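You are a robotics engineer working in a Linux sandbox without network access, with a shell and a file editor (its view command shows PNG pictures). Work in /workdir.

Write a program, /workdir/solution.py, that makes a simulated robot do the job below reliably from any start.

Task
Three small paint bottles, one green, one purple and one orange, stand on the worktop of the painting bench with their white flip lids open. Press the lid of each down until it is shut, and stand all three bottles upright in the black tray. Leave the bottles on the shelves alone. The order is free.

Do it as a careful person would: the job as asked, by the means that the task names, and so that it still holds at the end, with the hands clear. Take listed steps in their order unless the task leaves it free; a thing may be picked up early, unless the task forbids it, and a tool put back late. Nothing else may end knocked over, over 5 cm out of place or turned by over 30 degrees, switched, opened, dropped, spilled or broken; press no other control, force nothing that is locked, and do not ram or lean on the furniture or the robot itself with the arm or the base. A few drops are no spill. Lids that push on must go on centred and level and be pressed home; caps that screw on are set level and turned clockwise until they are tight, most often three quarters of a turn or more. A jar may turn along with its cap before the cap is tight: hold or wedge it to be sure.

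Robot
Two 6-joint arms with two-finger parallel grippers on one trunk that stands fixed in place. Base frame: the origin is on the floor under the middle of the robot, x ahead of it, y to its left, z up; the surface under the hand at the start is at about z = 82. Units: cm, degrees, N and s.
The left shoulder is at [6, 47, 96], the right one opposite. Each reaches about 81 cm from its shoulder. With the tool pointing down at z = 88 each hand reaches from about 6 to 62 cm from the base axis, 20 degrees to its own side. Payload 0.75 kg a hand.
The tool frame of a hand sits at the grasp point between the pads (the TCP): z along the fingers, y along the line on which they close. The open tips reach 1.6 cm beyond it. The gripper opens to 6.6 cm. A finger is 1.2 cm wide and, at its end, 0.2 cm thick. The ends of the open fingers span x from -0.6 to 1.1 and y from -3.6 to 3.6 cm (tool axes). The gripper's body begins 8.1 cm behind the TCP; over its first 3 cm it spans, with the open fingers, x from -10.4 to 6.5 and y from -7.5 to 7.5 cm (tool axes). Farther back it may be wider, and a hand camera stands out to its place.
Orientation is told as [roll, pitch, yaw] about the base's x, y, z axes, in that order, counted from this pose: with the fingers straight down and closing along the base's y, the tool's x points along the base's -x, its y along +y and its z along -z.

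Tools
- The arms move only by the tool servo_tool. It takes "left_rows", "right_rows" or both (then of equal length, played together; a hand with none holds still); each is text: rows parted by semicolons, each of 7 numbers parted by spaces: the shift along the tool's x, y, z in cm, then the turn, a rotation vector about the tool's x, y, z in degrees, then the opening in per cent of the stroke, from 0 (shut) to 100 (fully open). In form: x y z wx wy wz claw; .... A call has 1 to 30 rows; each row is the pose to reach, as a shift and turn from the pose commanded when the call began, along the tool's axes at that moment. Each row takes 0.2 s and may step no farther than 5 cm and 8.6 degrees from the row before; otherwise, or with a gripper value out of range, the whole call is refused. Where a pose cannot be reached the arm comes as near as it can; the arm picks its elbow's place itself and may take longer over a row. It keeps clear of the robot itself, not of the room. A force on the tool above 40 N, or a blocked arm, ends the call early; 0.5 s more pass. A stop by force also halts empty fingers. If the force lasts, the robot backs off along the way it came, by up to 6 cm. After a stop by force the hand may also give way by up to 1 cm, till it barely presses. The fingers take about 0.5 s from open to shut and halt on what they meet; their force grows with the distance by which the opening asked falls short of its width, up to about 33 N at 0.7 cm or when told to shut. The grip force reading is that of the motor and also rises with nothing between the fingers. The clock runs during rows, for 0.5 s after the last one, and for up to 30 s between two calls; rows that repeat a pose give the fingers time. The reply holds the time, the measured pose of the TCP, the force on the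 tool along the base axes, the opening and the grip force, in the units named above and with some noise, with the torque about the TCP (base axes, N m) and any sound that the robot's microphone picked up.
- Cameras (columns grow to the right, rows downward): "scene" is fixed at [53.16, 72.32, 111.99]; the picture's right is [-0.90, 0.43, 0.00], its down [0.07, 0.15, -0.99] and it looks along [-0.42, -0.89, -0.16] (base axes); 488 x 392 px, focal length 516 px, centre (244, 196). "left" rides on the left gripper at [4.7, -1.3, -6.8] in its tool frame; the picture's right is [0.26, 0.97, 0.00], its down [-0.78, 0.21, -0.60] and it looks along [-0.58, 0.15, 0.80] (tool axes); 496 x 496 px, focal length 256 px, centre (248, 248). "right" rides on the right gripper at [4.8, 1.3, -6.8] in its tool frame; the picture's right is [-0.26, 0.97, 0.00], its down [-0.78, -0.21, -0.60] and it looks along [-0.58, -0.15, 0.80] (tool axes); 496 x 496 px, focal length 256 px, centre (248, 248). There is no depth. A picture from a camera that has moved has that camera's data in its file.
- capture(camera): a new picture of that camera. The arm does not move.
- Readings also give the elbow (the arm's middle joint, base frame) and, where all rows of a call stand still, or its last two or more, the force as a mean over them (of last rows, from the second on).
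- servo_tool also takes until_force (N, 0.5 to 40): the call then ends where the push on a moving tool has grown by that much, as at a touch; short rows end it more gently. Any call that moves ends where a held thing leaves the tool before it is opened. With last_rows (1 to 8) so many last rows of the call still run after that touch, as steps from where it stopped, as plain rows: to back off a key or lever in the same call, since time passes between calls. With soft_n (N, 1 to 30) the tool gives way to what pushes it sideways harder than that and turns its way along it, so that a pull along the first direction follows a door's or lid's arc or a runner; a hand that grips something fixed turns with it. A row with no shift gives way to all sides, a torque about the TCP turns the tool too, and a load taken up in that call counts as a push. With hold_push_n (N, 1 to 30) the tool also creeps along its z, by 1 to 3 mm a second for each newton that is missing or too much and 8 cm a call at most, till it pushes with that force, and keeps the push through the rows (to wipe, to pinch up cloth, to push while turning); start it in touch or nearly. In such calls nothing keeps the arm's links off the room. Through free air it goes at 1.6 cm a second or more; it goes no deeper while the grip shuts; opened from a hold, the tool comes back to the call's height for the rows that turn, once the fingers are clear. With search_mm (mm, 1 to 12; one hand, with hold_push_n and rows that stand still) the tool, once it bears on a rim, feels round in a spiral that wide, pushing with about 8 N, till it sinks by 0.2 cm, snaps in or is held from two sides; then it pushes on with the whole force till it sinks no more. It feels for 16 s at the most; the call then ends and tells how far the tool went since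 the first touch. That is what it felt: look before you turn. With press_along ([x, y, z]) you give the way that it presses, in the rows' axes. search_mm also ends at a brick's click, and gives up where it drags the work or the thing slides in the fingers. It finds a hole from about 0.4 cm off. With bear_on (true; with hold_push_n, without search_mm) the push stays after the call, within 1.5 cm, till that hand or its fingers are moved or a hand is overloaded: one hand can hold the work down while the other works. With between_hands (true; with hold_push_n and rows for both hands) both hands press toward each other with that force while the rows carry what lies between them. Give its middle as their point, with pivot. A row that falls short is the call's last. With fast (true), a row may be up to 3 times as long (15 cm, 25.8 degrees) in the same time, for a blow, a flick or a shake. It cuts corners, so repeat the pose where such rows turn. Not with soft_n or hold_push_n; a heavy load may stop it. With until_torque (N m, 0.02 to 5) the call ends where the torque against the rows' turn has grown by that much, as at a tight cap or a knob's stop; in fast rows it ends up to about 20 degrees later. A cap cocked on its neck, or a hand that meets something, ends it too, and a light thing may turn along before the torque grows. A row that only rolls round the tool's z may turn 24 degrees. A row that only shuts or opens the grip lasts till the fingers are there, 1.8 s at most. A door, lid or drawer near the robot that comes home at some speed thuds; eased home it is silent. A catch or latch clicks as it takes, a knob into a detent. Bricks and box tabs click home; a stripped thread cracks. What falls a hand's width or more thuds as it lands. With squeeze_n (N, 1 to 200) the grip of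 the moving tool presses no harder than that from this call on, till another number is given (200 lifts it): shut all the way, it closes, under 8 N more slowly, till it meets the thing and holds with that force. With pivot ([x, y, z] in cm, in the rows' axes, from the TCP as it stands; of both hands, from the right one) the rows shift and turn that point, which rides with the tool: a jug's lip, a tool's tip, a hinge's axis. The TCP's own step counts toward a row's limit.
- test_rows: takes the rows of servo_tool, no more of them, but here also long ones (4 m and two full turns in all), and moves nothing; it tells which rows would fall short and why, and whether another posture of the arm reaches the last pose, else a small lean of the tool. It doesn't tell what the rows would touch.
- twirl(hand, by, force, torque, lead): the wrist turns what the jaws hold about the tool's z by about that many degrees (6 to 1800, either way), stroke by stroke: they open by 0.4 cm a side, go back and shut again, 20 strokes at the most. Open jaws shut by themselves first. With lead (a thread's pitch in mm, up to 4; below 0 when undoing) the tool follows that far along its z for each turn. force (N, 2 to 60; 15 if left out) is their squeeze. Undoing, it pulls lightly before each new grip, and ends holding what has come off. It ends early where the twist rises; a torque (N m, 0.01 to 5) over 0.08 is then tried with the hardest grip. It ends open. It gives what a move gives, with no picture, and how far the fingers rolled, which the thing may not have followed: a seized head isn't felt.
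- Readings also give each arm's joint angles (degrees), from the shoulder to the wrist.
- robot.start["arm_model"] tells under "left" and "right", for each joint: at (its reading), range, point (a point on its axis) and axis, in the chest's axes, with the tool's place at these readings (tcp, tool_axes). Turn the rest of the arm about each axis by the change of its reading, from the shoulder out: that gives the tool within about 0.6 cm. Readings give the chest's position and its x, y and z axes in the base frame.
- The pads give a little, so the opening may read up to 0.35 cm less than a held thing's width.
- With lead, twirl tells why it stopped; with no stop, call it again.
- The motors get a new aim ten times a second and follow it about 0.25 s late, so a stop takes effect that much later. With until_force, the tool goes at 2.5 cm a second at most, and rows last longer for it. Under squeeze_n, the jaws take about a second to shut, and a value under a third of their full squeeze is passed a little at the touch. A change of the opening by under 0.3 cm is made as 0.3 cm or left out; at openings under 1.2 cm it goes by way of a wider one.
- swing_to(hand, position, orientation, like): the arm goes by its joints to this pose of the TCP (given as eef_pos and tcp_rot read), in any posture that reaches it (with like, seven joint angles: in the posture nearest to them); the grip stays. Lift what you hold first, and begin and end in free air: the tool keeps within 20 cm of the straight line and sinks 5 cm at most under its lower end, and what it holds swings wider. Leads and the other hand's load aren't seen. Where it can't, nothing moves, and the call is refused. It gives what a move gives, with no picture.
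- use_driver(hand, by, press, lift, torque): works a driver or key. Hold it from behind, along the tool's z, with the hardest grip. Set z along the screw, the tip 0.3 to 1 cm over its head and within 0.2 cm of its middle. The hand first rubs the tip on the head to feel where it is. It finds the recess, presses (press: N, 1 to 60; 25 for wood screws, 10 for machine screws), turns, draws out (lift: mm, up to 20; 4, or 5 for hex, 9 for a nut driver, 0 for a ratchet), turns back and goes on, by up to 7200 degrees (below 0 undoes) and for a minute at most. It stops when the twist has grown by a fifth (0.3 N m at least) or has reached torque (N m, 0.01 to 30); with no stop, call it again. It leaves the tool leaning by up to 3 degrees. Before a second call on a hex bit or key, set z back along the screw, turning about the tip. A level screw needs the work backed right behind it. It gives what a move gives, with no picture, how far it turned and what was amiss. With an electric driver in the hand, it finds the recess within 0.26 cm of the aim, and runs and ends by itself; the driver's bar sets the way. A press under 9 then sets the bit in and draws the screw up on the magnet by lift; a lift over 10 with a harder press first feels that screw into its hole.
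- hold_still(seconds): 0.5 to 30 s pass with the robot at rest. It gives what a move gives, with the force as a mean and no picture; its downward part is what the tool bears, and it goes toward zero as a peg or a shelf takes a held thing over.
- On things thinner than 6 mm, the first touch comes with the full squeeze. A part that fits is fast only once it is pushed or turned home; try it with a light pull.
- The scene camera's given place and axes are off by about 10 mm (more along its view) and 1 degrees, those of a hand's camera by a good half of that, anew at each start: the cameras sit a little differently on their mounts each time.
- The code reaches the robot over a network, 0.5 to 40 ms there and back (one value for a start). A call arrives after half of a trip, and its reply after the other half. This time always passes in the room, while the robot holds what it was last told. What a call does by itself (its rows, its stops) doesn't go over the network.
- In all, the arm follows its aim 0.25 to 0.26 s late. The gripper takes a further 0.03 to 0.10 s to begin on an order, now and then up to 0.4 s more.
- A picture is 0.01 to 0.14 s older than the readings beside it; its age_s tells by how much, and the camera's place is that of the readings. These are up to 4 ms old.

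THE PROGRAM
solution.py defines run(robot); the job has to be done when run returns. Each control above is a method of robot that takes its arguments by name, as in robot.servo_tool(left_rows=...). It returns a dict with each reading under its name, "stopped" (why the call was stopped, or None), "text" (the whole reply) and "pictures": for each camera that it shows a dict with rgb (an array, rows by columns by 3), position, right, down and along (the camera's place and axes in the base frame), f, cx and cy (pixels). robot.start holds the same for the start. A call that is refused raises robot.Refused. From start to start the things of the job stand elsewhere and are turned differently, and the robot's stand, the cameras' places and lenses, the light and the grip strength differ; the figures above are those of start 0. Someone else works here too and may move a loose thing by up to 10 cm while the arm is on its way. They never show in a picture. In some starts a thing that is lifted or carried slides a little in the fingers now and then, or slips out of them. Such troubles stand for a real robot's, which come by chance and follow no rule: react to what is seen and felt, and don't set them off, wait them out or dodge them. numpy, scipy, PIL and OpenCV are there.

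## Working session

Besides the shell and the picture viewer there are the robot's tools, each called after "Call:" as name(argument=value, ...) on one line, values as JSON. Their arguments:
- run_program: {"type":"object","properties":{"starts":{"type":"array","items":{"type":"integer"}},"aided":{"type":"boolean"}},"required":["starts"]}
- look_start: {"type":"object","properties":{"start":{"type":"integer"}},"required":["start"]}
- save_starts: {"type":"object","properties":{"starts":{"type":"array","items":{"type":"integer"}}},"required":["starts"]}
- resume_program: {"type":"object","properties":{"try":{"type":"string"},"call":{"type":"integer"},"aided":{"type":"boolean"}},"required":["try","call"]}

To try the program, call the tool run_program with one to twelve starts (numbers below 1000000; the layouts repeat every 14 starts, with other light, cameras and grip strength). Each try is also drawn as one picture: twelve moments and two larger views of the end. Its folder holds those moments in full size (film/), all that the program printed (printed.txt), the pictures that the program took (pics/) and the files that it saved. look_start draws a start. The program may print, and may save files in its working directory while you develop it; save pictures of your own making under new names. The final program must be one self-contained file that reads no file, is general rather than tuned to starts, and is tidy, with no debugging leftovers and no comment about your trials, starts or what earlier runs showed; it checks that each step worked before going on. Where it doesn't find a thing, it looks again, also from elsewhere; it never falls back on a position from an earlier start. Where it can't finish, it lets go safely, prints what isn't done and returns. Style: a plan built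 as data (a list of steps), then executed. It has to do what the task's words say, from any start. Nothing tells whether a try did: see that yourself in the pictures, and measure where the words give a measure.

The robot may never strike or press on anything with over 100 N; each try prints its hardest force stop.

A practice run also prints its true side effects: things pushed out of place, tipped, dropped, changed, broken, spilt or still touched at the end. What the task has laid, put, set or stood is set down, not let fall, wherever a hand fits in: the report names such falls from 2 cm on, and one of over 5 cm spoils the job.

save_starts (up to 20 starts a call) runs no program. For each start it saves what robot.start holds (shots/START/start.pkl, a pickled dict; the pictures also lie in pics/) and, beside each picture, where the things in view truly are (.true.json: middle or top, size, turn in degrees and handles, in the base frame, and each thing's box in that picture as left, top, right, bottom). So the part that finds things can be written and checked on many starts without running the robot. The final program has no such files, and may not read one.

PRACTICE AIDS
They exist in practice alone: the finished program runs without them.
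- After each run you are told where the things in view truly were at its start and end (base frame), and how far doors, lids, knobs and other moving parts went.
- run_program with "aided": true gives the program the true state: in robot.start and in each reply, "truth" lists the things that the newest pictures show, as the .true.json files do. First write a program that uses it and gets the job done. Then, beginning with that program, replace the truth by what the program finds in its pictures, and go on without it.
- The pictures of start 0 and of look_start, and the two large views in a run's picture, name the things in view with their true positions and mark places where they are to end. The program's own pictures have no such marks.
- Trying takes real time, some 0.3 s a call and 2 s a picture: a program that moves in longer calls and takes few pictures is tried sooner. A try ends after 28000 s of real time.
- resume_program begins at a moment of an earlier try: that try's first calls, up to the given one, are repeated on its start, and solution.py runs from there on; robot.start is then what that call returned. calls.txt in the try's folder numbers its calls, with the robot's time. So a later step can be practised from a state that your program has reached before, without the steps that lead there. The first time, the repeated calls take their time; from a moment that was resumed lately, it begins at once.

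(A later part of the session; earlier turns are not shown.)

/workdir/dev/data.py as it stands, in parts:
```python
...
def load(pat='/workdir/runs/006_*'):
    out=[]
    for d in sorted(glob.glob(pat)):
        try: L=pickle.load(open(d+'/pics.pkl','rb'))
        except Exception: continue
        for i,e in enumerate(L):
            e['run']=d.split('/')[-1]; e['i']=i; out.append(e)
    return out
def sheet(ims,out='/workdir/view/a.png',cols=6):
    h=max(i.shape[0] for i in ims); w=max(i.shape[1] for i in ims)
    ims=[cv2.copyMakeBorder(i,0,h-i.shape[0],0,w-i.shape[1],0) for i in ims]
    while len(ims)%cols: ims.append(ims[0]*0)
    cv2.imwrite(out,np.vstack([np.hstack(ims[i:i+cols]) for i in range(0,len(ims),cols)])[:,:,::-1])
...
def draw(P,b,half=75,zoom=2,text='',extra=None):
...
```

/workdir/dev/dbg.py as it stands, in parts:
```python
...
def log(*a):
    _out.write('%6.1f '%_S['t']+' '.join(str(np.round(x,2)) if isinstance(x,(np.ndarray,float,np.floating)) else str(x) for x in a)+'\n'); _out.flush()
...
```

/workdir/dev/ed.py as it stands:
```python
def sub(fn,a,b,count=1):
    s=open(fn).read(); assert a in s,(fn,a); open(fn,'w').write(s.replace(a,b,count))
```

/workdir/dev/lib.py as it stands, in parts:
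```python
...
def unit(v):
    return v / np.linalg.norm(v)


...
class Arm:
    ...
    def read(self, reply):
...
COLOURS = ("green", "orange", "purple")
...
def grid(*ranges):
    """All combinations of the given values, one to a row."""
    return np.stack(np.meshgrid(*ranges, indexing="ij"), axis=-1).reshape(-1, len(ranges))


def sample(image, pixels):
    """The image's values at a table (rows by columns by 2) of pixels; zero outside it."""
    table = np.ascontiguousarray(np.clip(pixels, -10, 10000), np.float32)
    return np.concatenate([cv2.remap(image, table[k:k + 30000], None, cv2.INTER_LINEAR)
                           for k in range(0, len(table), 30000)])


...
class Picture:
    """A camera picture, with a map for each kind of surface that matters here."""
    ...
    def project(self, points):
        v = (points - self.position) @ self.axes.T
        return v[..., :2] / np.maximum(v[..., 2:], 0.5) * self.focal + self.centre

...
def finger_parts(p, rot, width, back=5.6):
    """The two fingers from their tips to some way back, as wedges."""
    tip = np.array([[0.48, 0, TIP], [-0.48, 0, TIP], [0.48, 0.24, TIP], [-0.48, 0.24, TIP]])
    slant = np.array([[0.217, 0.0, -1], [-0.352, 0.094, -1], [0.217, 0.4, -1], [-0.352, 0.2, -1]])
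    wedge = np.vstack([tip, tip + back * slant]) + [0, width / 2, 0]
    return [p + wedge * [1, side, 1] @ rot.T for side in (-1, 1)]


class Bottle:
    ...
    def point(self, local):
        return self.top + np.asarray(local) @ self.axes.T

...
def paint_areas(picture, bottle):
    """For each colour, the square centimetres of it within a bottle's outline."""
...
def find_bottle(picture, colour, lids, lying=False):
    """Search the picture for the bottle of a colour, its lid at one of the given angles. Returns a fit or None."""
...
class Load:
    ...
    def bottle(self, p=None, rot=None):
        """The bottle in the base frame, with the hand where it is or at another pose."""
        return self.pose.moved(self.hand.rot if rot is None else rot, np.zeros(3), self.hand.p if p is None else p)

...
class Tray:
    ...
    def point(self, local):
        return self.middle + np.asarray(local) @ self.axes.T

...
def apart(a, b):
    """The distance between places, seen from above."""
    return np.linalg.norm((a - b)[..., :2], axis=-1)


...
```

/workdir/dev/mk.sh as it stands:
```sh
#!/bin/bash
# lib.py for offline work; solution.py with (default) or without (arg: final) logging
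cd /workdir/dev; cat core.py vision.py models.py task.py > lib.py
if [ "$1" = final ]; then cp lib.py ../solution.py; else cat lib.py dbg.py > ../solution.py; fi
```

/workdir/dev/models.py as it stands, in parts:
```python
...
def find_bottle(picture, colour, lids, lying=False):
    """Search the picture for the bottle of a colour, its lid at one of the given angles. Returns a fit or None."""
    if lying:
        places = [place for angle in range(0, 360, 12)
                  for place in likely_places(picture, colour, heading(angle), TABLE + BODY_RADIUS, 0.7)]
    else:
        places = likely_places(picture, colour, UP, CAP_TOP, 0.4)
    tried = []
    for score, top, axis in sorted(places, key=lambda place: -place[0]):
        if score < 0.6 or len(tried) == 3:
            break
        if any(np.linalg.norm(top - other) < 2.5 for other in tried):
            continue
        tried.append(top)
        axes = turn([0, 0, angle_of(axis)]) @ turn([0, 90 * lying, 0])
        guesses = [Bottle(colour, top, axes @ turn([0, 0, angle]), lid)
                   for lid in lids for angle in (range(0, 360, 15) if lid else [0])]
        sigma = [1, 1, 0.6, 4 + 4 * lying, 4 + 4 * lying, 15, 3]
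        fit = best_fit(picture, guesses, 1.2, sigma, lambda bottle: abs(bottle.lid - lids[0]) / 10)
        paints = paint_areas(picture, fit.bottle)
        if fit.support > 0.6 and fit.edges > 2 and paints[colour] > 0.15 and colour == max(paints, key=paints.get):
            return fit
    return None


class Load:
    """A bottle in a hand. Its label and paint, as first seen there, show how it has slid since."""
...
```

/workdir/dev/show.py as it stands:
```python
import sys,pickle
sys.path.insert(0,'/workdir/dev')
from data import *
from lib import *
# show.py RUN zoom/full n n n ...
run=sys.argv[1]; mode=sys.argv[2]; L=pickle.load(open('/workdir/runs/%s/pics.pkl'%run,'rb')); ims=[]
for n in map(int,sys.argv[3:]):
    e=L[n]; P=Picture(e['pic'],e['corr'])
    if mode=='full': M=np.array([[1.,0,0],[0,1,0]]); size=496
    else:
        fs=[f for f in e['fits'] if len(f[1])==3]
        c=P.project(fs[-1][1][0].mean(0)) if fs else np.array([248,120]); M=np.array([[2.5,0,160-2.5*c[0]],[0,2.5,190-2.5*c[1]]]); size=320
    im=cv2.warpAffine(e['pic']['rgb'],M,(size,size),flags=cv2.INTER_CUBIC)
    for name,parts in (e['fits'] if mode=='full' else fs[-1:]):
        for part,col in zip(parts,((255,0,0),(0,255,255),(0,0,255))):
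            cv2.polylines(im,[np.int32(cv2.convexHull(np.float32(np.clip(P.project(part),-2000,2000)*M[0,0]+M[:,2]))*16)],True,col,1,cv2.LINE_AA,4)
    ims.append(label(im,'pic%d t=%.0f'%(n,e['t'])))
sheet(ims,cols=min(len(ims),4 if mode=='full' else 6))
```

View /workdir/view/a.png

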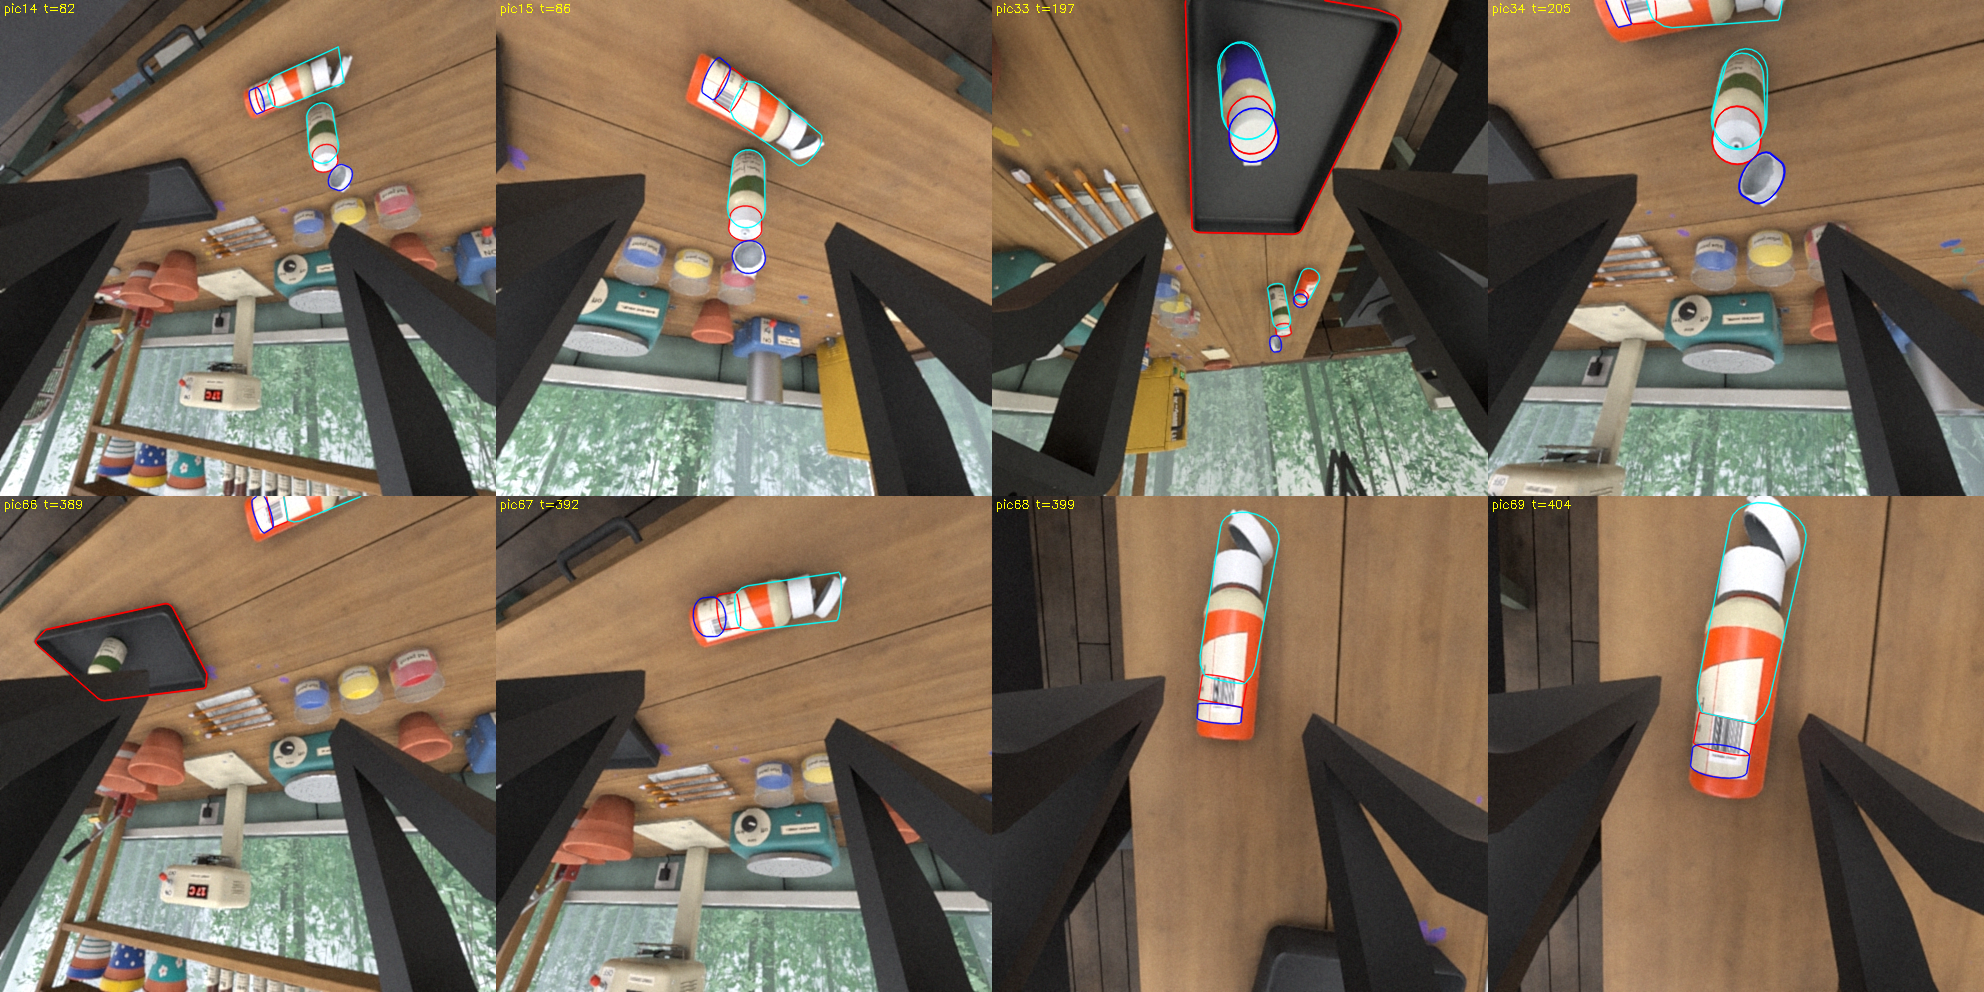

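```bash
cd /workdir/dev; cat vision.py; cat data.py | head -60
```

```text
# ---------------------------------------------------------------- pictures

TABLE = 82.0
WOOD = np.array([170.0, 128.0, 88.0])               # pictures are balanced so that the worktop reads this
COLOURS = ("green", "orange", "purple")


def ramp(value, zero, one):
    return np.clip((value - zero) / (one - zero), 0.0, 1.0)


def window(value, middle, one, zero):
    return ramp(np.abs(value - middle), zero, one)


def hues(colours):
    """How warm (red over green) and how yellow (green over blue) some colours are, whatever their brightness."""
    return -np.diff(np.log(colours + 6), axis=-1)


def grid(*ranges):
    """All combinations of the given values, one to a row."""
    return np.stack(np.meshgrid(*ranges, indexing="ij"), axis=-1).reshape(-1, len(ranges))


def sample(image, pixels):
    """The image's values at a table (rows by columns by 2) of pixels; zero outside it."""
    table = np.ascontiguousarray(np.clip(pixels, -10, 10000), np.float32)
    return np.concatenate([cv2.remap(image, table[k:k + 30000], None, cv2.INTER_LINEAR)
                           for k in range(0, len(table), 30000)])


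class Hull:
    """The outline of a convex thing in a picture."""

    def __init__(self, pixels):
        self.first = cv2.convexHull(np.float32(pixels), returnPoints=False)[:, 0]
        self.second = np.roll(self.first, -1)
        along = pixels[self.second] - pixels[self.first]
        self.lengths = np.maximum(np.linalg.norm(along, axis=1), 1e-6)
        self.normals = along[:, ::-1] * [1, -1] / self.lengths[:, None]
        self.offsets = (self.normals * pixels[self.first]).sum(axis=1)

    def distance(self, pixels):
        """Pixels to the outline, below zero inside it."""
        return (pixels @ self.normals.T - self.offsets).max(axis=-1)

    def spread(self, spacing):
        """Points along the outline: the corners they lie between, their share of the way, their normals."""
        ends = np.cumsum(self.lengths)
        way = np.arange(0.0, ends[-1], max(spacing, ends[-1] / 300))
        side = np.searchsorted(ends, way, side="right")
        return self.first[side], self.second[side], 1 - (ends[side] - way) / self.lengths[side], self.normals[side]


class Picture:
    """A camera picture, with a map for each kind of surface that matters here."""

    def __init__(self, shot, correction=np.zeros(6), hidden=()):
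        axes = Rotation.from_matrix(np.array([shot["right"], shot["down"], shot["along"]])).as_matrix()
        self.position = np.array(shot["position"]) + correction[:3] @ axes
        self.axes = turn(correction[3:]) @ axes
        self.focal, self.centre = shot["f"], np.array([shot["cx"], shot["cy"]]) - 0.5
        self.rgb = cv2.GaussianBlur(np.asarray(shot["rgb"], np.float32), (0, 0), 0.7)
        self.clear = np.ones(self.rgb.shape[:2], np.float32)
        self.clear = self.without(hidden).clear
        worktop = self.worktop_colour()
        balanced = self.rgb * np.float32(WOOD / worktop)
        vivid = np.clip(0.5 + hues(worktop).sum(), 0.7, 1.05)       # a greyish worktop means a washed-out picture
        warm, yellow = np.float32(hues(WOOD) + (hues(balanced) - hues(WOOD)) / vivid).transpose(2, 0, 1)
        light = balanced[:, :, 1] / np.float32(WOOD[1])
        neutral = window(warm, 0.02, 0.12, 0.19) * ramp(yellow, -0.3, -0.18) * ramp(light, 0.65, 0.95)
        clipped = ramp(self.rgb.min(axis=2), 225, 245)
        self.tone = np.log(balanced + 25)
        self.white = np.maximum(neutral * ramp(yellow, 0.22, 0.12), clipped)
        self.dark = window(warm, -0.02, 0.14, 0.22) * window(yellow, -0.03, 0.2, 0.28) * ramp(light, 1.05, 0.85)
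        self.wood = window(warm, 0.29, 0.11, 0.17) * window(yellow, 0.37, 0.14, 0.22) * ramp(light, 0.3, 0.45)
        self.paint = {"green": ramp(warm, 0.12, 0.02) * ramp(yellow, 0.25, 0.42) * ramp(light, 1.3, 1.05),
                      "orange": ramp(warm, 0.42, 0.6) * ramp(yellow, 0.42, 0.65),
                      "purple": ramp(warm, -0.1, 0.05) * ramp(yellow, -0.25, -0.6)}
        self.pale = np.maximum(neutral * ramp(yellow, 0.45, 0.35), clipped)
        self.evidences = {}

    def worktop_colour(self):
        pixels = 4 * np.argwhere(self.clear[::4, ::4])
        colours, rays = self.rgb[tuple(pixels.T)], self.rays(pixels[:, ::-1])
        hits = self.position + rays * (TABLE - self.position[2]) / np.minimum(rays[:, 2:], -1e-3)
        on_bench = (np.abs(hits[:, :2] - [40, 0]) < [16, 70]).all(axis=1)
        brownish = (np.abs(hues(colours) - [0.22, 0.35]) < 0.3).all(axis=1) & (colours[:, 0] > 60)
        for browns in (colours[brownish & on_bench], colours[brownish]):
            if len(browns) > 200:
                depth = hues(browns).sum(axis=1)        # under a warm light, grey is a weak brown too
                return np.median(browns[np.abs(depth - np.percentile(depth, 80, method="lower")) < 0.15], axis=0)
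        return WOOD

    def rays(self, pixels):
        return (pixels - self.centre) / self.focal @ self.axes[:2] + self.axes[2]

    def project(self, points):
        v = (points - self.position) @ self.axes.T
        return v[..., :2] / np.maximum(v[..., 2:], 0.5) * self.focal + self.centre

    def nearest_at(self, pixel, point):
        """The place seen at a pixel that is nearest to a point whose height is better known than the rest."""
        ray = self.rays(pixel)
        weighted = ray * [1, 1, 10]
        return self.position + ray * (weighted @ (point - self.position)) / (weighted @ ray)

    def doubt(self, point):
        """By how much a place seen in this picture may be off: the farther and flatter the view, the more."""
        ray = point - self.position
        return 0.3 + 0.055 * (ray @ ray) / max(-ray[2], 0.3 * np.linalg.norm(ray))

    def evidence(self, colour):
        """How much each pixel speaks for a bottle's white head, for its body and for its surroundings."""
        if colour not in self.evidences:
            paint = self.paint[colour]
            self.evidences[colour] = self.clear[:, :, None] * np.dstack(
                [1.4 * self.white + 0.6 * self.pale - 1, np.maximum(1.4 * paint, 0.8 * self.pale) - 0.5,
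                 -0.4 * np.maximum(self.pale, paint)])
        return self.evidences[colour]

    def without(self, parts, border=3):
        """This picture, less what some convex parts cover."""
        rest = copy.copy(self)
        rest.clear, rest.evidences = self.clear.copy(), {}
        for part in parts:
            if ((part - self.position) @ self.axes[2]).max() > 0.5:
                corners = np.int32(cv2.convexHull(np.float32(self.project(part))))
                cv2.fillConvexPoly(rest.clear, corners, 0.0)
                cv2.polylines(rest.clear, [corners], True, 0.0, 2 * border + 1)
        return rest


def fit_outline(picture, shape, sigma, inside, reaches, start=None, outside=None):
    """Fit the numbers of a shape (a list of convex parts) to the edges in a picture.

    'inside' has a map for each part. Returns the numbers and, for each part, how many points
    of its outline were in view and how many of them lay on an edge.
    """
    x = np.zeros(len(sigma)) if start is None else np.array(start, float)
    for reach in reaches:
        parts = shape(x)
        hulls = [Hull(picture.project(part)) for part in parts]
        depths = [np.linalg.norm(part.mean(axis=0) - picture.position) for part in parts]
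        bases = np.cumsum([0] + [len(part) for part in parts])
        corners = picture.project(np.vstack(parts))
        steps = np.arange(-reach - 2, reach + 2.1, 0.5)
        found = []
        for k, hull in enumerate(hulls):
            first, second, share, normals = hull.spread(2.5)
            first, second = first + bases[k], second + bases[k]
            points = corners[first] + share[:, None] * (corners[second] - corners[first])
            lines = points[:, None] + steps[:, None] * normals[:, None]
            clear = sample(picture.clear, lines)
            seen, inner = clear[:, len(steps) // 2] > 0.99, np.zeros(len(points), bool)
            for j, other in enumerate(hulls):
                if j != k:
                    covered = other.distance(points) < 0.5
                    seen &= ~(covered & (depths[j] < depths[k]))
                    inner |= covered
            tone, own = sample(picture.tone, lines), sample(inside[k], lines)
            beyond = 1 - 0.6 * own if outside is None else sample(outside, lines)
            contrast = np.linalg.norm(tone[:, 6:-2] - tone[:, 2:-6], axis=2)
            strength = contrast / (contrast + 0.25) * own[:, :-8] * beyond[:, 8:] * clear[:, 8:] * clear[:, :-8]
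            best = (strength * np.exp(-0.5 * (steps[4:-4] / reach) ** 2)).argmax(axis=1)
            near = np.clip(best[:, None] + np.arange(-3, 4), 0, len(steps) - 9)
            peak = np.take_along_axis(contrast, near, axis=1) ** 4 + 1e-12
            shift = (peak * steps[4:-4][near]).sum(axis=1) / peak.sum(axis=1)
            weight = ramp(strength[np.arange(len(best)), best], 0.05, 0.3) * np.where(inner, 0.4, 1.0)
            columns = first, second, share, normals, shift, weight, ~inner, np.full(len(best), k)
            found.append([column[seen] for column in columns])
        first, second, share, normals, shift, weight, outer, owner = map(np.concatenate, zip(*found))
        slopes = []
        for nudge in np.eye(len(x)) * 0.01:
            moved = (picture.project(np.vstack(shape(x + nudge))) - corners) / 0.01
            slopes.append(((moved[first] + share[:, None] * (moved[second] - moved[first])) * normals).sum(axis=1))
        slopes, change = np.array(slopes).T, np.zeros(len(x))
        for scale in np.geomspace(reach, max(0.8, reach / 4), 5):
            trust = 0.3 * weight / (1 + ((shift - slopes @ change) / scale) ** 2) ** 2 / max(1.0, reach / 3) ** 2
            change = np.linalg.solve(slopes.T * trust @ slopes + np.diag(1 / np.square(sigma)),
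                                     slopes.T @ (trust * shift) - x / np.square(sigma))
        x = x + change
    hits = weight * ramp(np.abs(shift - slopes @ change), 2.0, 1.0)
    return x, np.array([[(outer & (owner == k)).sum(), hits[outer & (owner == k)].sum()] for k in range(len(parts))])
import pickle,glob,numpy as np,cv2
def load(pat='/workdir/runs/006_*'):
    out=[]
    for d in sorted(glob.glob(pat)):
        try: L=pickle.load(open(d+'/pics.pkl','rb'))
        except Exception: continue
        for i,e in enumerate(L):
            e['run']=d.split('/')[-1]; e['i']=i; out.append(e)
    return out
def sheet(ims,out='/workdir/view/a.png',cols=6):
    h=max(i.shape[0] for i in ims); w=max(i.shape[1] for i in ims)
    ims=[cv2.copyMakeBorder(i,0,h-i.shape[0],0,w-i.shape[1],0) for i in ims]
    while len(ims)%cols: ims.append(ims[0]*0)
    cv2.imwrite(out,np.vstack([np.hstack(ims[i:i+cols]) for i in range(0,len(ims),cols)])[:,:,::-1])
def label(im,t):
    im=np.ascontiguousarray(im); cv2.putText(im,t,(3,12),0,0.4,(255,255,0),1); return im
def draw(P,b,half=75,zoom=2,text='',extra=None):
    c=np.int32(P.project(b.point([0,0,-1.0])))
    M=np.array([[zoom,0,(half-c[0])*zoom],[0,zoom,(half-c[1])*zoom]],float)
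    im=cv2.warpAffine(np.uint8(np.clip(P.rgb*(0.6+0.4*P.clear[:,:,None]),0,255)),M,(2*half*zoom,)*2,flags=cv2.INTER_CUBIC)
    for part,col in zip(b.parts(),((255,0,0),(0,255,255),(0,0,255))):
        px=P.project(part)*zoom+M[:,2]
        cv2.polylines(im,[np.int32(cv2.convexHull(np.float32(px))*16)],True,col,1,cv2.LINE_AA,4)
    return label(im,text)
```

```bash
cd /workdir/dev; du -sh ../runs; cat > t46.py <<'E'
import pickle,glob,numpy as np
out=[]
for d in sorted(glob.glob('/workdir/runs/0*_start*')):
    try: txt=open(d+'/log.txt').read()
    except Exception: continue
    if 'tilt 90' not in txt and 'tilt 89' not in txt: continue
    try: L=pickle.load(open(d+'/pics.pkl','rb'))
    except Exception as e: print(d,'no pics'); continue
    n=0
    for i,e in enumerate(L):
        ly=[t for t in e['truth'] or [] if 'bottle' in t['name'] and 'lid' not in t['name'] and 80<t.get('tilt',0)<100 and t['centre'][2]<84.5]
        if ly:
            e['run']=d.split('/')[-1]; e['i']=i; e['fits']=[]; out.append(e); n+=1; last=e
    print(d,len(L),n)
for t in last['truth']: print(t)
pickle.dump(out,open('/tmp/lying.pkl','wb'))
E
python3 t46.py | cut -c1-260
```

```text
7.5G	../runs
/workdir/runs/008_start3 163 152
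/workdir/runs/010_start3 84 25
/workdir/runs/013_start106 101 7
/workdir/runs/017_start127 105 65
/workdir/runs/017_start129 92 12
/workdir/runs/028_start2012 153 58
/workdir/runs/028_start2013 106 34
/workdir/runs/028_start2014 82 35
/workdir/runs/028_start2016 74 25
/workdir/runs/028_start2018 87 12
{'name': 'flip lid', 'centre': [44.5, 26.8, 92.4], 'handles': [[44.6, 27.3, 93.7]], 'moves': 'turns', 'axis': [-0.99, 0.13, 0.0], 'pivot': [44.5, 26.2, 91.1], 'now': 100.0, 'shut_open': [0.0, 150.0]}
{'name': 'settled paint bottle', 'centre': [44.3, 24.9, 86.5], 'size': [3.2, 3.2, 9.1], 'yaw': -7.0, 'tilt': 0, 'foot_top_z': [82.0, 91.1]}
{'name': 'block tray', 'top': [37.7, -4.1, 82.4], 'size': [21.4, 13.4], 'yaw': 96.0}
{'name': 'flip lid', 'centre': [45.1, -39.8, 92.4], 'handles': [[45.4, -39.4, 93.7]], 'moves': 'turns', 'axis': [-0.75, 0.66, 0.0], 'pivot': [44.6, -40.2, 91.1], 'now': 100.0, 'shut_open': [0.0, 150.0]}
{'name': 'settled paint bottle', 'centre': [43.8, -41.2, 86.5], 'size': [3.2, 3.2, 9.1], 'yaw': -41.0, 'tilt': 0, 'foot_top_z': [82.0, 91.1]}
{'name': 'flip lid', 'centre': [34.9, 32.1, 83.4], 'handles': [[33.7, 31.4, 83.6]], 'moves': 'turns', 'axis': [0.23, -0.1, 0.97], 'pivot': [36.0, 33.0, 83.2], 'now': 42.5, 'shut_open': [0.0, 150.0]}
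{'name': 'settled paint bottle', 'centre': [36.6, 37.7, 83.5], 'size': [3.2, 3.2, 9.1], 'yaw': 158.0, 'tilt': 90, 'foot_top_z': [81.6, 85.5]}
{'name': 'red paint jar', 'centre': [57.0, 35.0, 84.6], 'size': [6.0, 6.0, 5.2], 'yaw': -90.0, 'tilt': 0, 'foot_top_z': [82.0, 87.2]}
{'name': 'yellow paint jar', 'centre': [57.0, 27.5, 84.6], 'size': [6.0, 6.0, 5.2], 'yaw': -90.0, 'tilt': 0, 'foot_top_z': [82.0, 87.2]}
{'name': 'blue paint jar', 'centre': [57.0, 20.0, 84.6], 'size': [6.0, 6.0, 5.2], 'yaw': -90.0, 'tilt': 0, 'foot_top_z': [82.0, 87.2]}
{'name': 'markers drawer', 'centre': [43.4, 10.0, 69.7], 'handles': [[23.7, 10.0, 71.0]], 'moves': 'slides', 'axis': [-1.0, 0.0, 0.0], 'now': 0.0, 'shut_open': [0.0, 33.0]}
{'name': 'brushes drawer', 'centre': [43.4, 65.3, 69.7], 'handles': [[23.7, 65.3, 71.0]], 'moves': 'slides', 'axis': [-1.0, 0.0, 0.0], 'now': 0.0, 'shut_open': [0.0, 33.0]}
{'name': 'wide paint brush', 'centre': [53.8, 3.7, 83.1], 'size': [1.0, 0.9, 16.5], 'yaw': 0.0, 'tilt': 90, 'foot_top_z': [82.7, 83.6]}
{'name': 'small clay pot', 'centre': [73.0, 36.0, 85.7], 'size': [8.4, 8.4, 7.5], 'yaw': -50.0, 'tilt': 0, 'foot_top_z': [82.0, 89.5]}
{'name': 'river pebble', 'centre': [57.0, -41.9, 83.1], 'size': [5.4, 4.6, 2.2], 'yaw': 104.0, 'tilt': 0, 'foot_top_z': [82.0, 84.2]}
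{'name': 'copper plant tag', 'centre': [55.5, -52.0, 82.1], 'size': [7.0, 2.6, 0.3], 'yaw': -84.0, 'tilt': 0, 'foot_top_z': [82.0, 82.3]}
```

```bash
cd /workdir/dev; ./mk.sh; cat > t47.py <<'E'
import sys,pickle,time,collections
from lib import *
import lib
from multiprocessing import Pool
L=pickle.load(open('/tmp/lying.pkl','rb'))
L=[e for e in L if not e['run'].startswith('008') or e['i']%6==0]
def truths(e):
    T=e['truth']; out=[]
    for k,t in enumerate(T):
        if t['name'].endswith('paint bottle') and t['centre'][2]<100:
            lids=[l for l in T if l['name']=='flip lid' and np.linalg.norm(np.array(l['pivot'])-t['centre'])<5.5]
            if not lids: out.append((np.array(t['centre']),None,None,t['tilt'])); continue
            l=lids[0]; v=np.array(l['pivot'])-t['centre']; ax=np.array(l['axis'])
            out.append((np.array(t['centre']),unit(v),l['now'],t['tilt']))
    return out
def one(e):
    corr=e['corr'] if len(e['corr'])==6 else np.zeros(6)
    P=Picture(e['pic'],corr,finger_parts(e['p'],e['rot'],e['width'],back=7.5))
    T=truths(e); res=[]
    ly=[t for t in T if t[3]>80 and t[3]<100 and t[1] is not None]
    for colour in COLOURS:
        lid=ly[0][2] if ly else 0
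        lids=[lid]+([l for l in (100.,45.,0.) if abs(l-lid)>15] if lid>5 else [])
        f=find_bottle(P,colour,lids,True)
        if not f or np.linalg.norm(f.bottle.top-P.position)>45: res.append((e['run'],e['i'],colour,'none',None)); continue
        b=f.bottle; c=b.point([0,0,-4.55]); kind='false'
        for t in T:
            if apart(t[0],c)<7 and t[3]<30: kind='standing'
        for t in T:
            if apart(t[0],c)<4 and t[3]>80:
                kind='unk' if t[1] is None or t[3]>100 else 'right' if t[1]@b.axes[:,2]>0.7 else 'reversed'
        res.append((e['run'],e['i'],colour,kind,(round(float(f.areas),1),round(float(f.edges),1),round(float(f.support),2),round(float(np.linalg.norm(b.top-P.position))))))
    return res
if __name__=='__main__':
    t=time.time()
    with Pool(2) as p: R=sum(p.map(one,L),[])
    pickle.dump(R,open('/tmp/R.pkl','wb'))
    print(len(L),collections.Counter(r[3] for r in R),time.time()-t)
    for kind in ('right','reversed','false','standing','unk'):
        A=np.array([r[4] for r in R if r[3]==kind])
        if len(A): print(kind,len(A),'areas',np.percentile(A[:,0],[0,10,50,90,100]),'edges',np.percentile(A[:,1],[0,10,50,90,100]),'sum',np.percentile(A[:,0]+A[:,1],[0,10,50,90,100]))
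    print([(r[0][-5:],r[1],r[2][0]) for r in R if r[3]=='reversed'])
E
OMP_NUM_THREADS=1 OPENBLAS_NUM_THREADS=1 python3 t47.py
```

```text
299 Counter({'none': 717, 'right': 131, 'standing': 27, 'reversed': 16, 'false': 6}) 247.15453696250916
right 131 areas [-0.8  5.9 12.1 21.  29.1] edges [ 3.1  7.3 12.4 16.8 22.4] sum [ 9.5 15.8 23.8 34.1 45.1]
reversed 16 areas [-0.4   4.4   7.6  13.65 14.5 ] edges [2.1  2.3  3.4  6.35 7.4 ] sum [ 3.6   7.15 10.95 19.45 21.  ]
false 6 areas [-0.2   0.4   2.95 10.4  16.  ] edges [ 3.8   3.85  5.05  8.25 10.3 ] sum [ 5.    5.45  6.8  18.65 26.3 ]
standing 27 areas [ 1.4   2.38  7.1  17.14 18.7 ] edges [2.1  3.9  5.5  7.58 8.7 ] sum [ 6.    8.52 11.6  23.68 26.7 ]
[('tart3', 108, 'g'), ('tart3', 9, 'g'), ('tart3', 29, 'g'), ('tart3', 35, 'g'), ('rt127', 22, 'p'), ('t2012', 13, 'o'), ('t2012', 14, 'o'), ('t2012', 46, 'o'), ('t2012', 47, 'o'), ('t2013', 44, 'o'), ('t2013', 56, 'o'), ('t2013', 66, 'o'), ('t2013', 75, 'o'), ('t2013', 76, 'o'), ('t2014', 37, 'g'), ('t2016', 33, 'g')]
```

```bash
cd /workdir/dev; cp models.py old/models_028.py; cp task.py old/task_028.py; python3 - <<'E'
from ed import sub
sub('models.py','''    tried = []
    for score, top, axis in sorted(places, key=lambda place: -place[0]):
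        if score < 0.6 or len(tried) == 3:
            break''','''    tried, fits = [], []
    for score, top, axis in sorted(places, key=lambda place: -place[0]):
        if score < 0.6 or len(tried) == 3 or (fits and not lying):      # lying, its white label may pass for its cap
            break''')
sub('models.py','''            return fit
    return None


class Load''','''            fits.append(fit)
    return max(fits, key=lambda fit: 2 * fit.areas + fit.edges, default=None)


class Load''')
E
./mk.sh; OMP_NUM_THREADS=1 OPENBLAS_NUM_THREADS=1 python3 t47.py
```

```text
299 Counter({'none': 718, 'right': 141, 'standing': 27, 'reversed': 6, 'false': 5}) 354.14753818511963
right 141 areas [-0.8  5.7 11.9 20.5 29.1] edges [ 3.1  7.3 12.5 16.8 22.4] sum [ 9.5 15.8 23.8 34.1 45.1]
reversed 6 areas [ 5.3   5.55  6.9  12.05 13.7 ] edges [2.3  2.3  3.8  6.35 7.2 ] sum [ 7.6   7.85 10.7  18.4  19.2 ]
false 5 areas [-0.2   0.28  2.9  11.52 16.  ] edges [ 3.8   3.88  6.1   8.66 10.3 ] sum [ 5.    5.36  6.7  20.18 26.3 ]
standing 27 areas [ 1.4   2.38  7.1  17.14 18.7 ] edges [2.1  3.9  5.5  7.58 8.7 ] sum [ 6.    8.52 11.6  23.68 26.7 ]
[('tart3', 9, 'g'), ('tart3', 35, 'g'), ('t2012', 13, 'o'), ('t2012', 46, 'o'), ('t2012', 47, 'o'), ('t2014', 37, 'g')]
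```

```bash
cd /workdir/dev; cat > t48.py <<'E'
from t47 import *
from data import *
R=pickle.load(open('/tmp/R.pkl','rb')); ims=[]
for r in R:
    if r[3] in sys.argv[1:]:
        e=[e for e in L if e['run']==r[0] and e['i']==r[1]][0]
        P=Picture(e['pic'],e['corr'],finger_parts(e['p'],e['rot'],e['width'],back=7.5))
        ly=[t for t in truths(e) if t[3]>80 and t[3]<100 and t[1] is not None]
        lid=ly[0][2] if ly else 0
        lids=[lid]+([l for l in (100.,45.,0.) if abs(l-lid)>15] if lid>5 else [])
        f=find_bottle(P,r[2],lids,True)
        ims.append(draw(P,f.bottle,half=130,zoom=1,text='%s %d %s %s'%(r[0][-5:],r[1],r[2][0],r[4])))
sheet(ims,cols=6)
E
python3 t48.py reversed false
```

```text
(no output)
```

View /workdir/view/a.png

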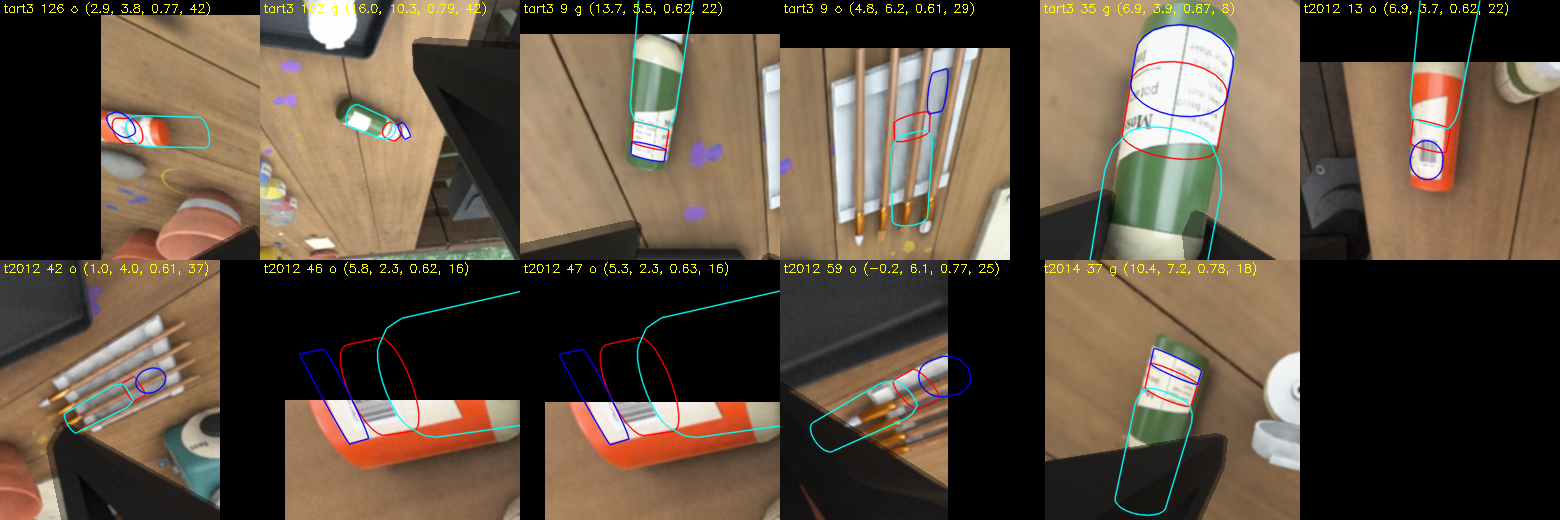

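```bash
cd /workdir/dev; python3 - <<'E'
s=open('t47.py').read()
s=s.replace("round(float(np.linalg.norm(b.top-P.position))))))","round(float(np.linalg.norm(b.top-P.position))),round(float(paint_areas(P,b)[colour]),2),round(float(sample(P.paint[colour]*P.clear,P.project(b.point(grid([-.8,0,.8],[-.8,0,.8],np.arange(0,3.1,.25)))[None])).mean()),2))))")
s=s.replace("print([(r[0][-5:]","for kind in ('right','reversed','false','standing'):\n        A=np.array([r[4] for r in R if r[3]==kind])\n        if len(A): print(kind,'paint',np.sort(A[:,4])[[*range(min(8,len(A))),-1]],'beyond',np.sort(A[:,5])[-8:])\n    print([(r[0][-5:]")
open('t47.py','w').write(s)
E
OMP_NUM_THREADS=1 OPENBLAS_NUM_THREADS=1 python3 t47.py
```

```text
299 Counter({'none': 718, 'right': 141, 'standing': 27, 'reversed': 6, 'false': 5}) 352.4268479347229
right 141 areas [-0.8  5.7 11.9 20.5 29.1] edges [ 3.1  7.3 12.5 16.8 22.4] sum [ 9.5 15.8 23.8 34.1 45.1]
reversed 6 areas [ 5.3   5.55  6.9  12.05 13.7 ] edges [2.3  2.3  3.8  6.35 7.2 ] sum [ 7.6   7.85 10.7  18.4  19.2 ]
false 5 areas [-0.2   0.28  2.9  11.52 16.  ] edges [ 3.8   3.88  6.1   8.66 10.3 ] sum [ 5.    5.36  6.7  20.18 26.3 ]
standing 27 areas [ 1.4   2.38  7.1  17.14 18.7 ] edges [2.1  3.9  5.5  7.58 8.7 ] sum [ 6.    8.52 11.6  23.68 26.7 ]
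right paint [ 0.57  0.75  1.08  1.22  1.47  2.29  2.66  2.67 27.99] beyond [0.   0.   0.   0.   0.   0.   0.01 0.47]
reversed paint [3.39 4.07 4.1  6.2  7.95 9.8  9.8 ] beyond [0.   0.   0.12 0.13 0.19 0.2 ]
false paint [0.87 3.83 4.44 7.81 8.49 8.49] beyond [0.   0.   0.   0.   0.07]
standing paint [ 1.39  1.53  2.38  2.89  3.15  4.15  4.78  5.05 16.73] beyond [0.01 0.04 0.05 0.06 0.06 0.06 0.08 0.17]
[('tart3', 9, 'g'), ('tart3', 35, 'g'), ('t2012', 13, 'o'), ('t2012', 46, 'o'), ('t2012', 47, 'o'), ('t2014', 37, 'g')]
```

```bash
cd /workdir/dev; sed -i 's/if r\[3\] in sys.argv\[1:\]:/if r[3]=="right" and r[4][5]>0.005:/' t48.py; python3 t48.py; cd ../runs/028_start2013; cat printed.txt; grep -v "       \. " log.txt | grep -n -i "fold\|press\|!!\|>> carry\|>> stand" | cut -c1-170 | head -90
```

```text
shut_lid: the purple bottle's lid is not shut
put_in_tray: the purple bottle has slid in the fingers
shut_lid: the orange bottle is not where it was
make_ready: no hand can carry the orange bottle there
17:  27.5 >> fold  <purple [ 43.4 -19.1  91.2] h-15 lid99 tilt0>
18:  27.5    fold  <purple [ 43.4 -19.1  91.2] h-15 lid99 tilt0> -> (right ([0 5 0] 28.5)) 0.0s
20:  32.2 >> fold  <purple [ 43.3 -19.4  91.5] h-18 lid121 tilt0>
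21:  32.2    fold  <purple [ 43.3 -19.4  91.5] h-18 lid121 tilt0> -> (right ([0 5 0] 26.2)) 0.0s
24:  37.6 >> fold  <purple [ 43.3 -19.5  91.1] h-16 lid101 tilt0>
25:  37.6    fold  <purple [ 43.3 -19.5  91.1] h-16 lid101 tilt0> -> (right ([0 5 0] 29.7)) 0.0s
27:  40.9 >> fold  <purple [ 43.3 -19.4  91.5] h-17 lid121 tilt0>
28:  40.9    fold  <purple [ 43.3 -19.4  91.5] h-17 lid121 tilt0> -> (right ([0 5 0] 26.3)) 0.1s
31:  47.0 >> fold  <purple [ 43.3 -19.5  91.1] h-16 lid100 tilt0>
32:  47.0    fold  <purple [ 43.3 -19.5  91.1] h-16 lid100 tilt0> -> (right ([0 5 0] 28.8)) 0.0s
34:  50.2 >> fold  <purple [ 43.3 -19.4  91.5] h-17 lid121 tilt0>
35:  50.2    fold  <purple [ 43.3 -19.4  91.5] h-17 lid121 tilt0> -> (right ([0 5 0] 26.3)) 0.1s
38:  55.8 >> fold  <purple [ 43.3 -19.5  91.1] h-16 lid101 tilt0>
39:  55.8    fold  <purple [ 43.3 -19.5  91.1] h-16 lid101 tilt0> -> (right ([0 5 0] 29.4)) 0.0s
41:  59.2 >> fold  <purple [ 43.3 -19.4  91.5] h-17 lid120 tilt0>
42:  59.2    fold  <purple [ 43.3 -19.4  91.5] h-17 lid120 tilt0> -> (right ([0 5 0] 26.2)) 0.0s
45:  64.5 >> fold  <purple [ 43.3 -19.5  91.1] h-16 lid101 tilt0>
46:  64.5    fold  <purple [ 43.3 -19.5  91.1] h-16 lid101 tilt0> -> (right ([0 5 0] 29.4)) 0.1s
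50:  87.8 >> fold  <purple [ 43.4 -19.5  91.1] h-16 lid69 tilt0>
51:  87.8    fold  <purple [ 43.4 -19.5  91.1] h-16 lid69 tilt0> -> (right ([ 0 10  0] 27.1)) 0.0s
55: 109.4 !! shut_lid the purple bottle's lid is not shut
67: 114.2 >> press  <purple [ 43.2 -19.1  91.1] h-11 lid44 tilt0>
68: 114.2    press  <purple [ 43.2 -19.1  91.1] h-11 lid44 tilt0> -> (right R(yaw82 lean0)) 0.1s
75: 131.4 >> carry  <purple [ 43.3 -19.   91. ] h-14 lid0 tilt0> 
81: 143.4 !! pick the purple bottle has slid in the fingers
82: 143.4 !! carry the purple bottle has slid in the fingers
83: 143.4 !! put_in_tray the purple bottle has slid in the fingers
99: 164.8 >> fold  <orange [32.5 15.8 91.1] h33 lid99 tilt0>
100: 164.8    fold  <orange [32.5 15.8 91.1] h33 lid99 tilt0> -> (left ([ 0 15  0] 28.7)) 0.0s
105: 190.1 >> fold  <orange [32.2 16.4 90.5] h33 lid71 tilt0>
106: 190.1    fold  <orange [32.2 16.4 90.5] h33 lid71 tilt0> -> (left ([ 0 15  0] 29.1)) 0.0s
110: 207.1 !! INJECT knock [ 0.54 -0.84  0.  ]
111: 210.2 >> press  <orange [32.4 16.2 90.6] h33 lid41 tilt0>
112: 210.2    press  <orange [32.4 16.2 90.6] h33 lid41 tilt0> -> (left R(yaw-49 lean0)) 0.1s
114: 214.3 !! press the orange bottle is not where it was
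115: 214.3 !! shut_lid the orange bottle is not where it was
127: 222.2 >> stand_up  <orange [45.6 13.6 83.8] h27 lid42 tilt90>
128: 222.2 !! stand_up no hand can get at the orange bottle
129: 222.2 !! stand_up no hand can get at the orange bottle
130: 222.2 >> carry  <orange [45.6 13.6 83.8] h27 lid42 tilt90> 
131: 222.2 !! carry no hand can carry the orange bottle there
132: 222.2 !! carry no hand can carry the orange bottle there
133: 222.2 !! make_ready no hand can carry the orange bottle there
142: 228.0 >> fold  <green [49.7 15.3 91.1] h134 lid98 tilt0>
143: 228.0    fold  <green [49.7 15.3 91.1] h134 lid98 tilt0> -> (left ([180  35   0] 28.0)) 0.1s
147: 252.1 >> fold  <green [49.2 14.9 91.1] h134 lid74 tilt0>
148: 252.1    fold  <green [49.2 14.9 91.1] h134 lid74 tilt0> -> (left ([180  40   0] 32.3)) 0.1s
153: 275.4 >> press  <green [49.  14.7 91.2] h134 lid41 tilt0>
154: 275.4    press  <green [49.  14.7 91.2] h134 lid41 tilt0> -> (left R(yaw-7 lean10)) 0.1s
162: 293.4 >> carry  <green [49.2 16.1 91.1] h130 lid0 tilt0> 
171: 321.5 !! INJECT drop at inset -1.05
191: 365.5 >> stand_up  <orange [45.  13.5 83.6] h28 lid49 tilt90>
192: 365.5 !! stand_up no hand can get at the orange bottle
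193: 365.5 !! stand_up no hand can get at the orange bottle
194: 365.5 >> carry  <orange [45.  13.5 83.6] h28 lid49 tilt90> 
206: 407.2 >> stand_up  <orange [39.4 26.  83.8] h124 lid32 tilt90>
218: 445.0 >> press  <orange [36.6 25.1 91.5] h145 lid33 tilt0>
219: 445.0    press  <orange [36.6 25.1 91.5] h145 lid33 tilt0> -> (left R(yaw-126 lean0)) 0.0s
228: 465.2 >> carry  <orange [36.  24.9 90.9] h147 lid0 tilt0> 
262: 516.8 >> carry  <purple [ 43.2 -19.5  91.3] h18 lid-0 tilt0> 
```

View /workdir/view/a.png

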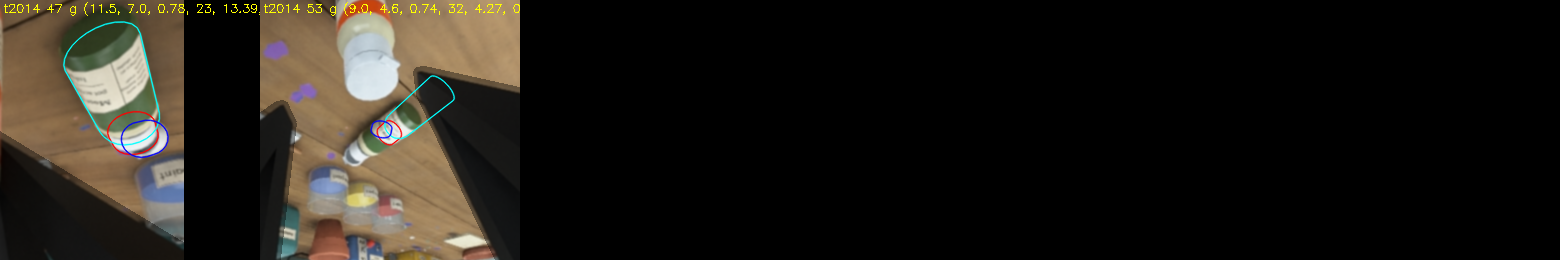

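```bash
cd /workdir/dev; grep -v "       \. " ../runs/028_start2013/log.txt | sed -n 12,54p | grep track | cut -c1-150; python3 show.py 028_start2013 zoom 6 7 8 9 10 11
```

```text
  27.5    track  pic6 purple 3.0 -> <purple [ 43.4 -19.1  91.2] h-15 lid99 tilt0> 1.0s
  32.2    track  pic7 purple 3.0 -> <purple [ 43.3 -19.4  91.5] h-18 lid121 tilt0> 0.7s
  34.4    track  pic8 purple 3.0 -> <purple [ 43.3 -19.4  91.5] h-17 lid121 tilt0> 1.2s
  37.6    track  pic9 purple 3.0 -> <purple [ 43.3 -19.5  91.1] h-16 lid101 tilt0> 0.9s
  40.9    track  pic10 purple 3.0 -> <purple [ 43.3 -19.4  91.5] h-17 lid121 tilt0> 1.3s
  43.7    track  pic11 purple 3.0 -> <purple [ 43.3 -19.4  91.5] h-17 lid122 tilt0> 1.3s
  47.0    track  pic12 purple 3.0 -> <purple [ 43.3 -19.5  91.1] h-16 lid100 tilt0> 0.8s
  50.2    track  pic13 purple 3.0 -> <purple [ 43.3 -19.4  91.5] h-17 lid121 tilt0> 1.4s
  53.1    track  pic14 purple 3.0 -> <purple [ 43.2 -19.4  91.5] h-17 lid121 tilt0> 0.7s
  55.8    track  pic15 purple 3.0 -> <purple [ 43.3 -19.5  91.1] h-16 lid101 tilt0> 1.1s
  59.2    track  pic16 purple 3.0 -> <purple [ 43.3 -19.4  91.5] h-17 lid120 tilt0> 1.1s
  61.8    track  pic17 purple 3.0 -> <purple [ 43.3 -19.4  91.5] h-17 lid121 tilt0> 0.7s
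  64.5    track  pic18 purple 3.0 -> <purple [ 43.3 -19.5  91.1] h-16 lid101 tilt0> 1.1s
  68.0    track  pic19 purple 3.0 -> <purple [ 43.4 -19.4  91.4] h-16 lid101 tilt0> 0.7s
  71.0    track  pic20 purple 3.0 -> <purple [ 43.3 -19.5  91.1] h-16 lid99 tilt0> 0.8s
  75.3    track  pic21 purple 1.5 -> <purple [ 43.4 -19.5  91.1] h-16 lid99 tilt0> 0.0s
  89.4    track  pic22 purple 3.0 -> <purple [ 43.5 -19.5  91.4] h-16 lid73 tilt0> 1.2s
  92.9    track  pic23 purple 3.0 -> <purple [ 43.4 -19.5  91.1] h-15 lid71 tilt0> 1.0s
  95.5    track  pic24 purple 1.5 -> <purple [ 43.4 -19.5  91.1] h-15 lid72 tilt0> 0.1s
```

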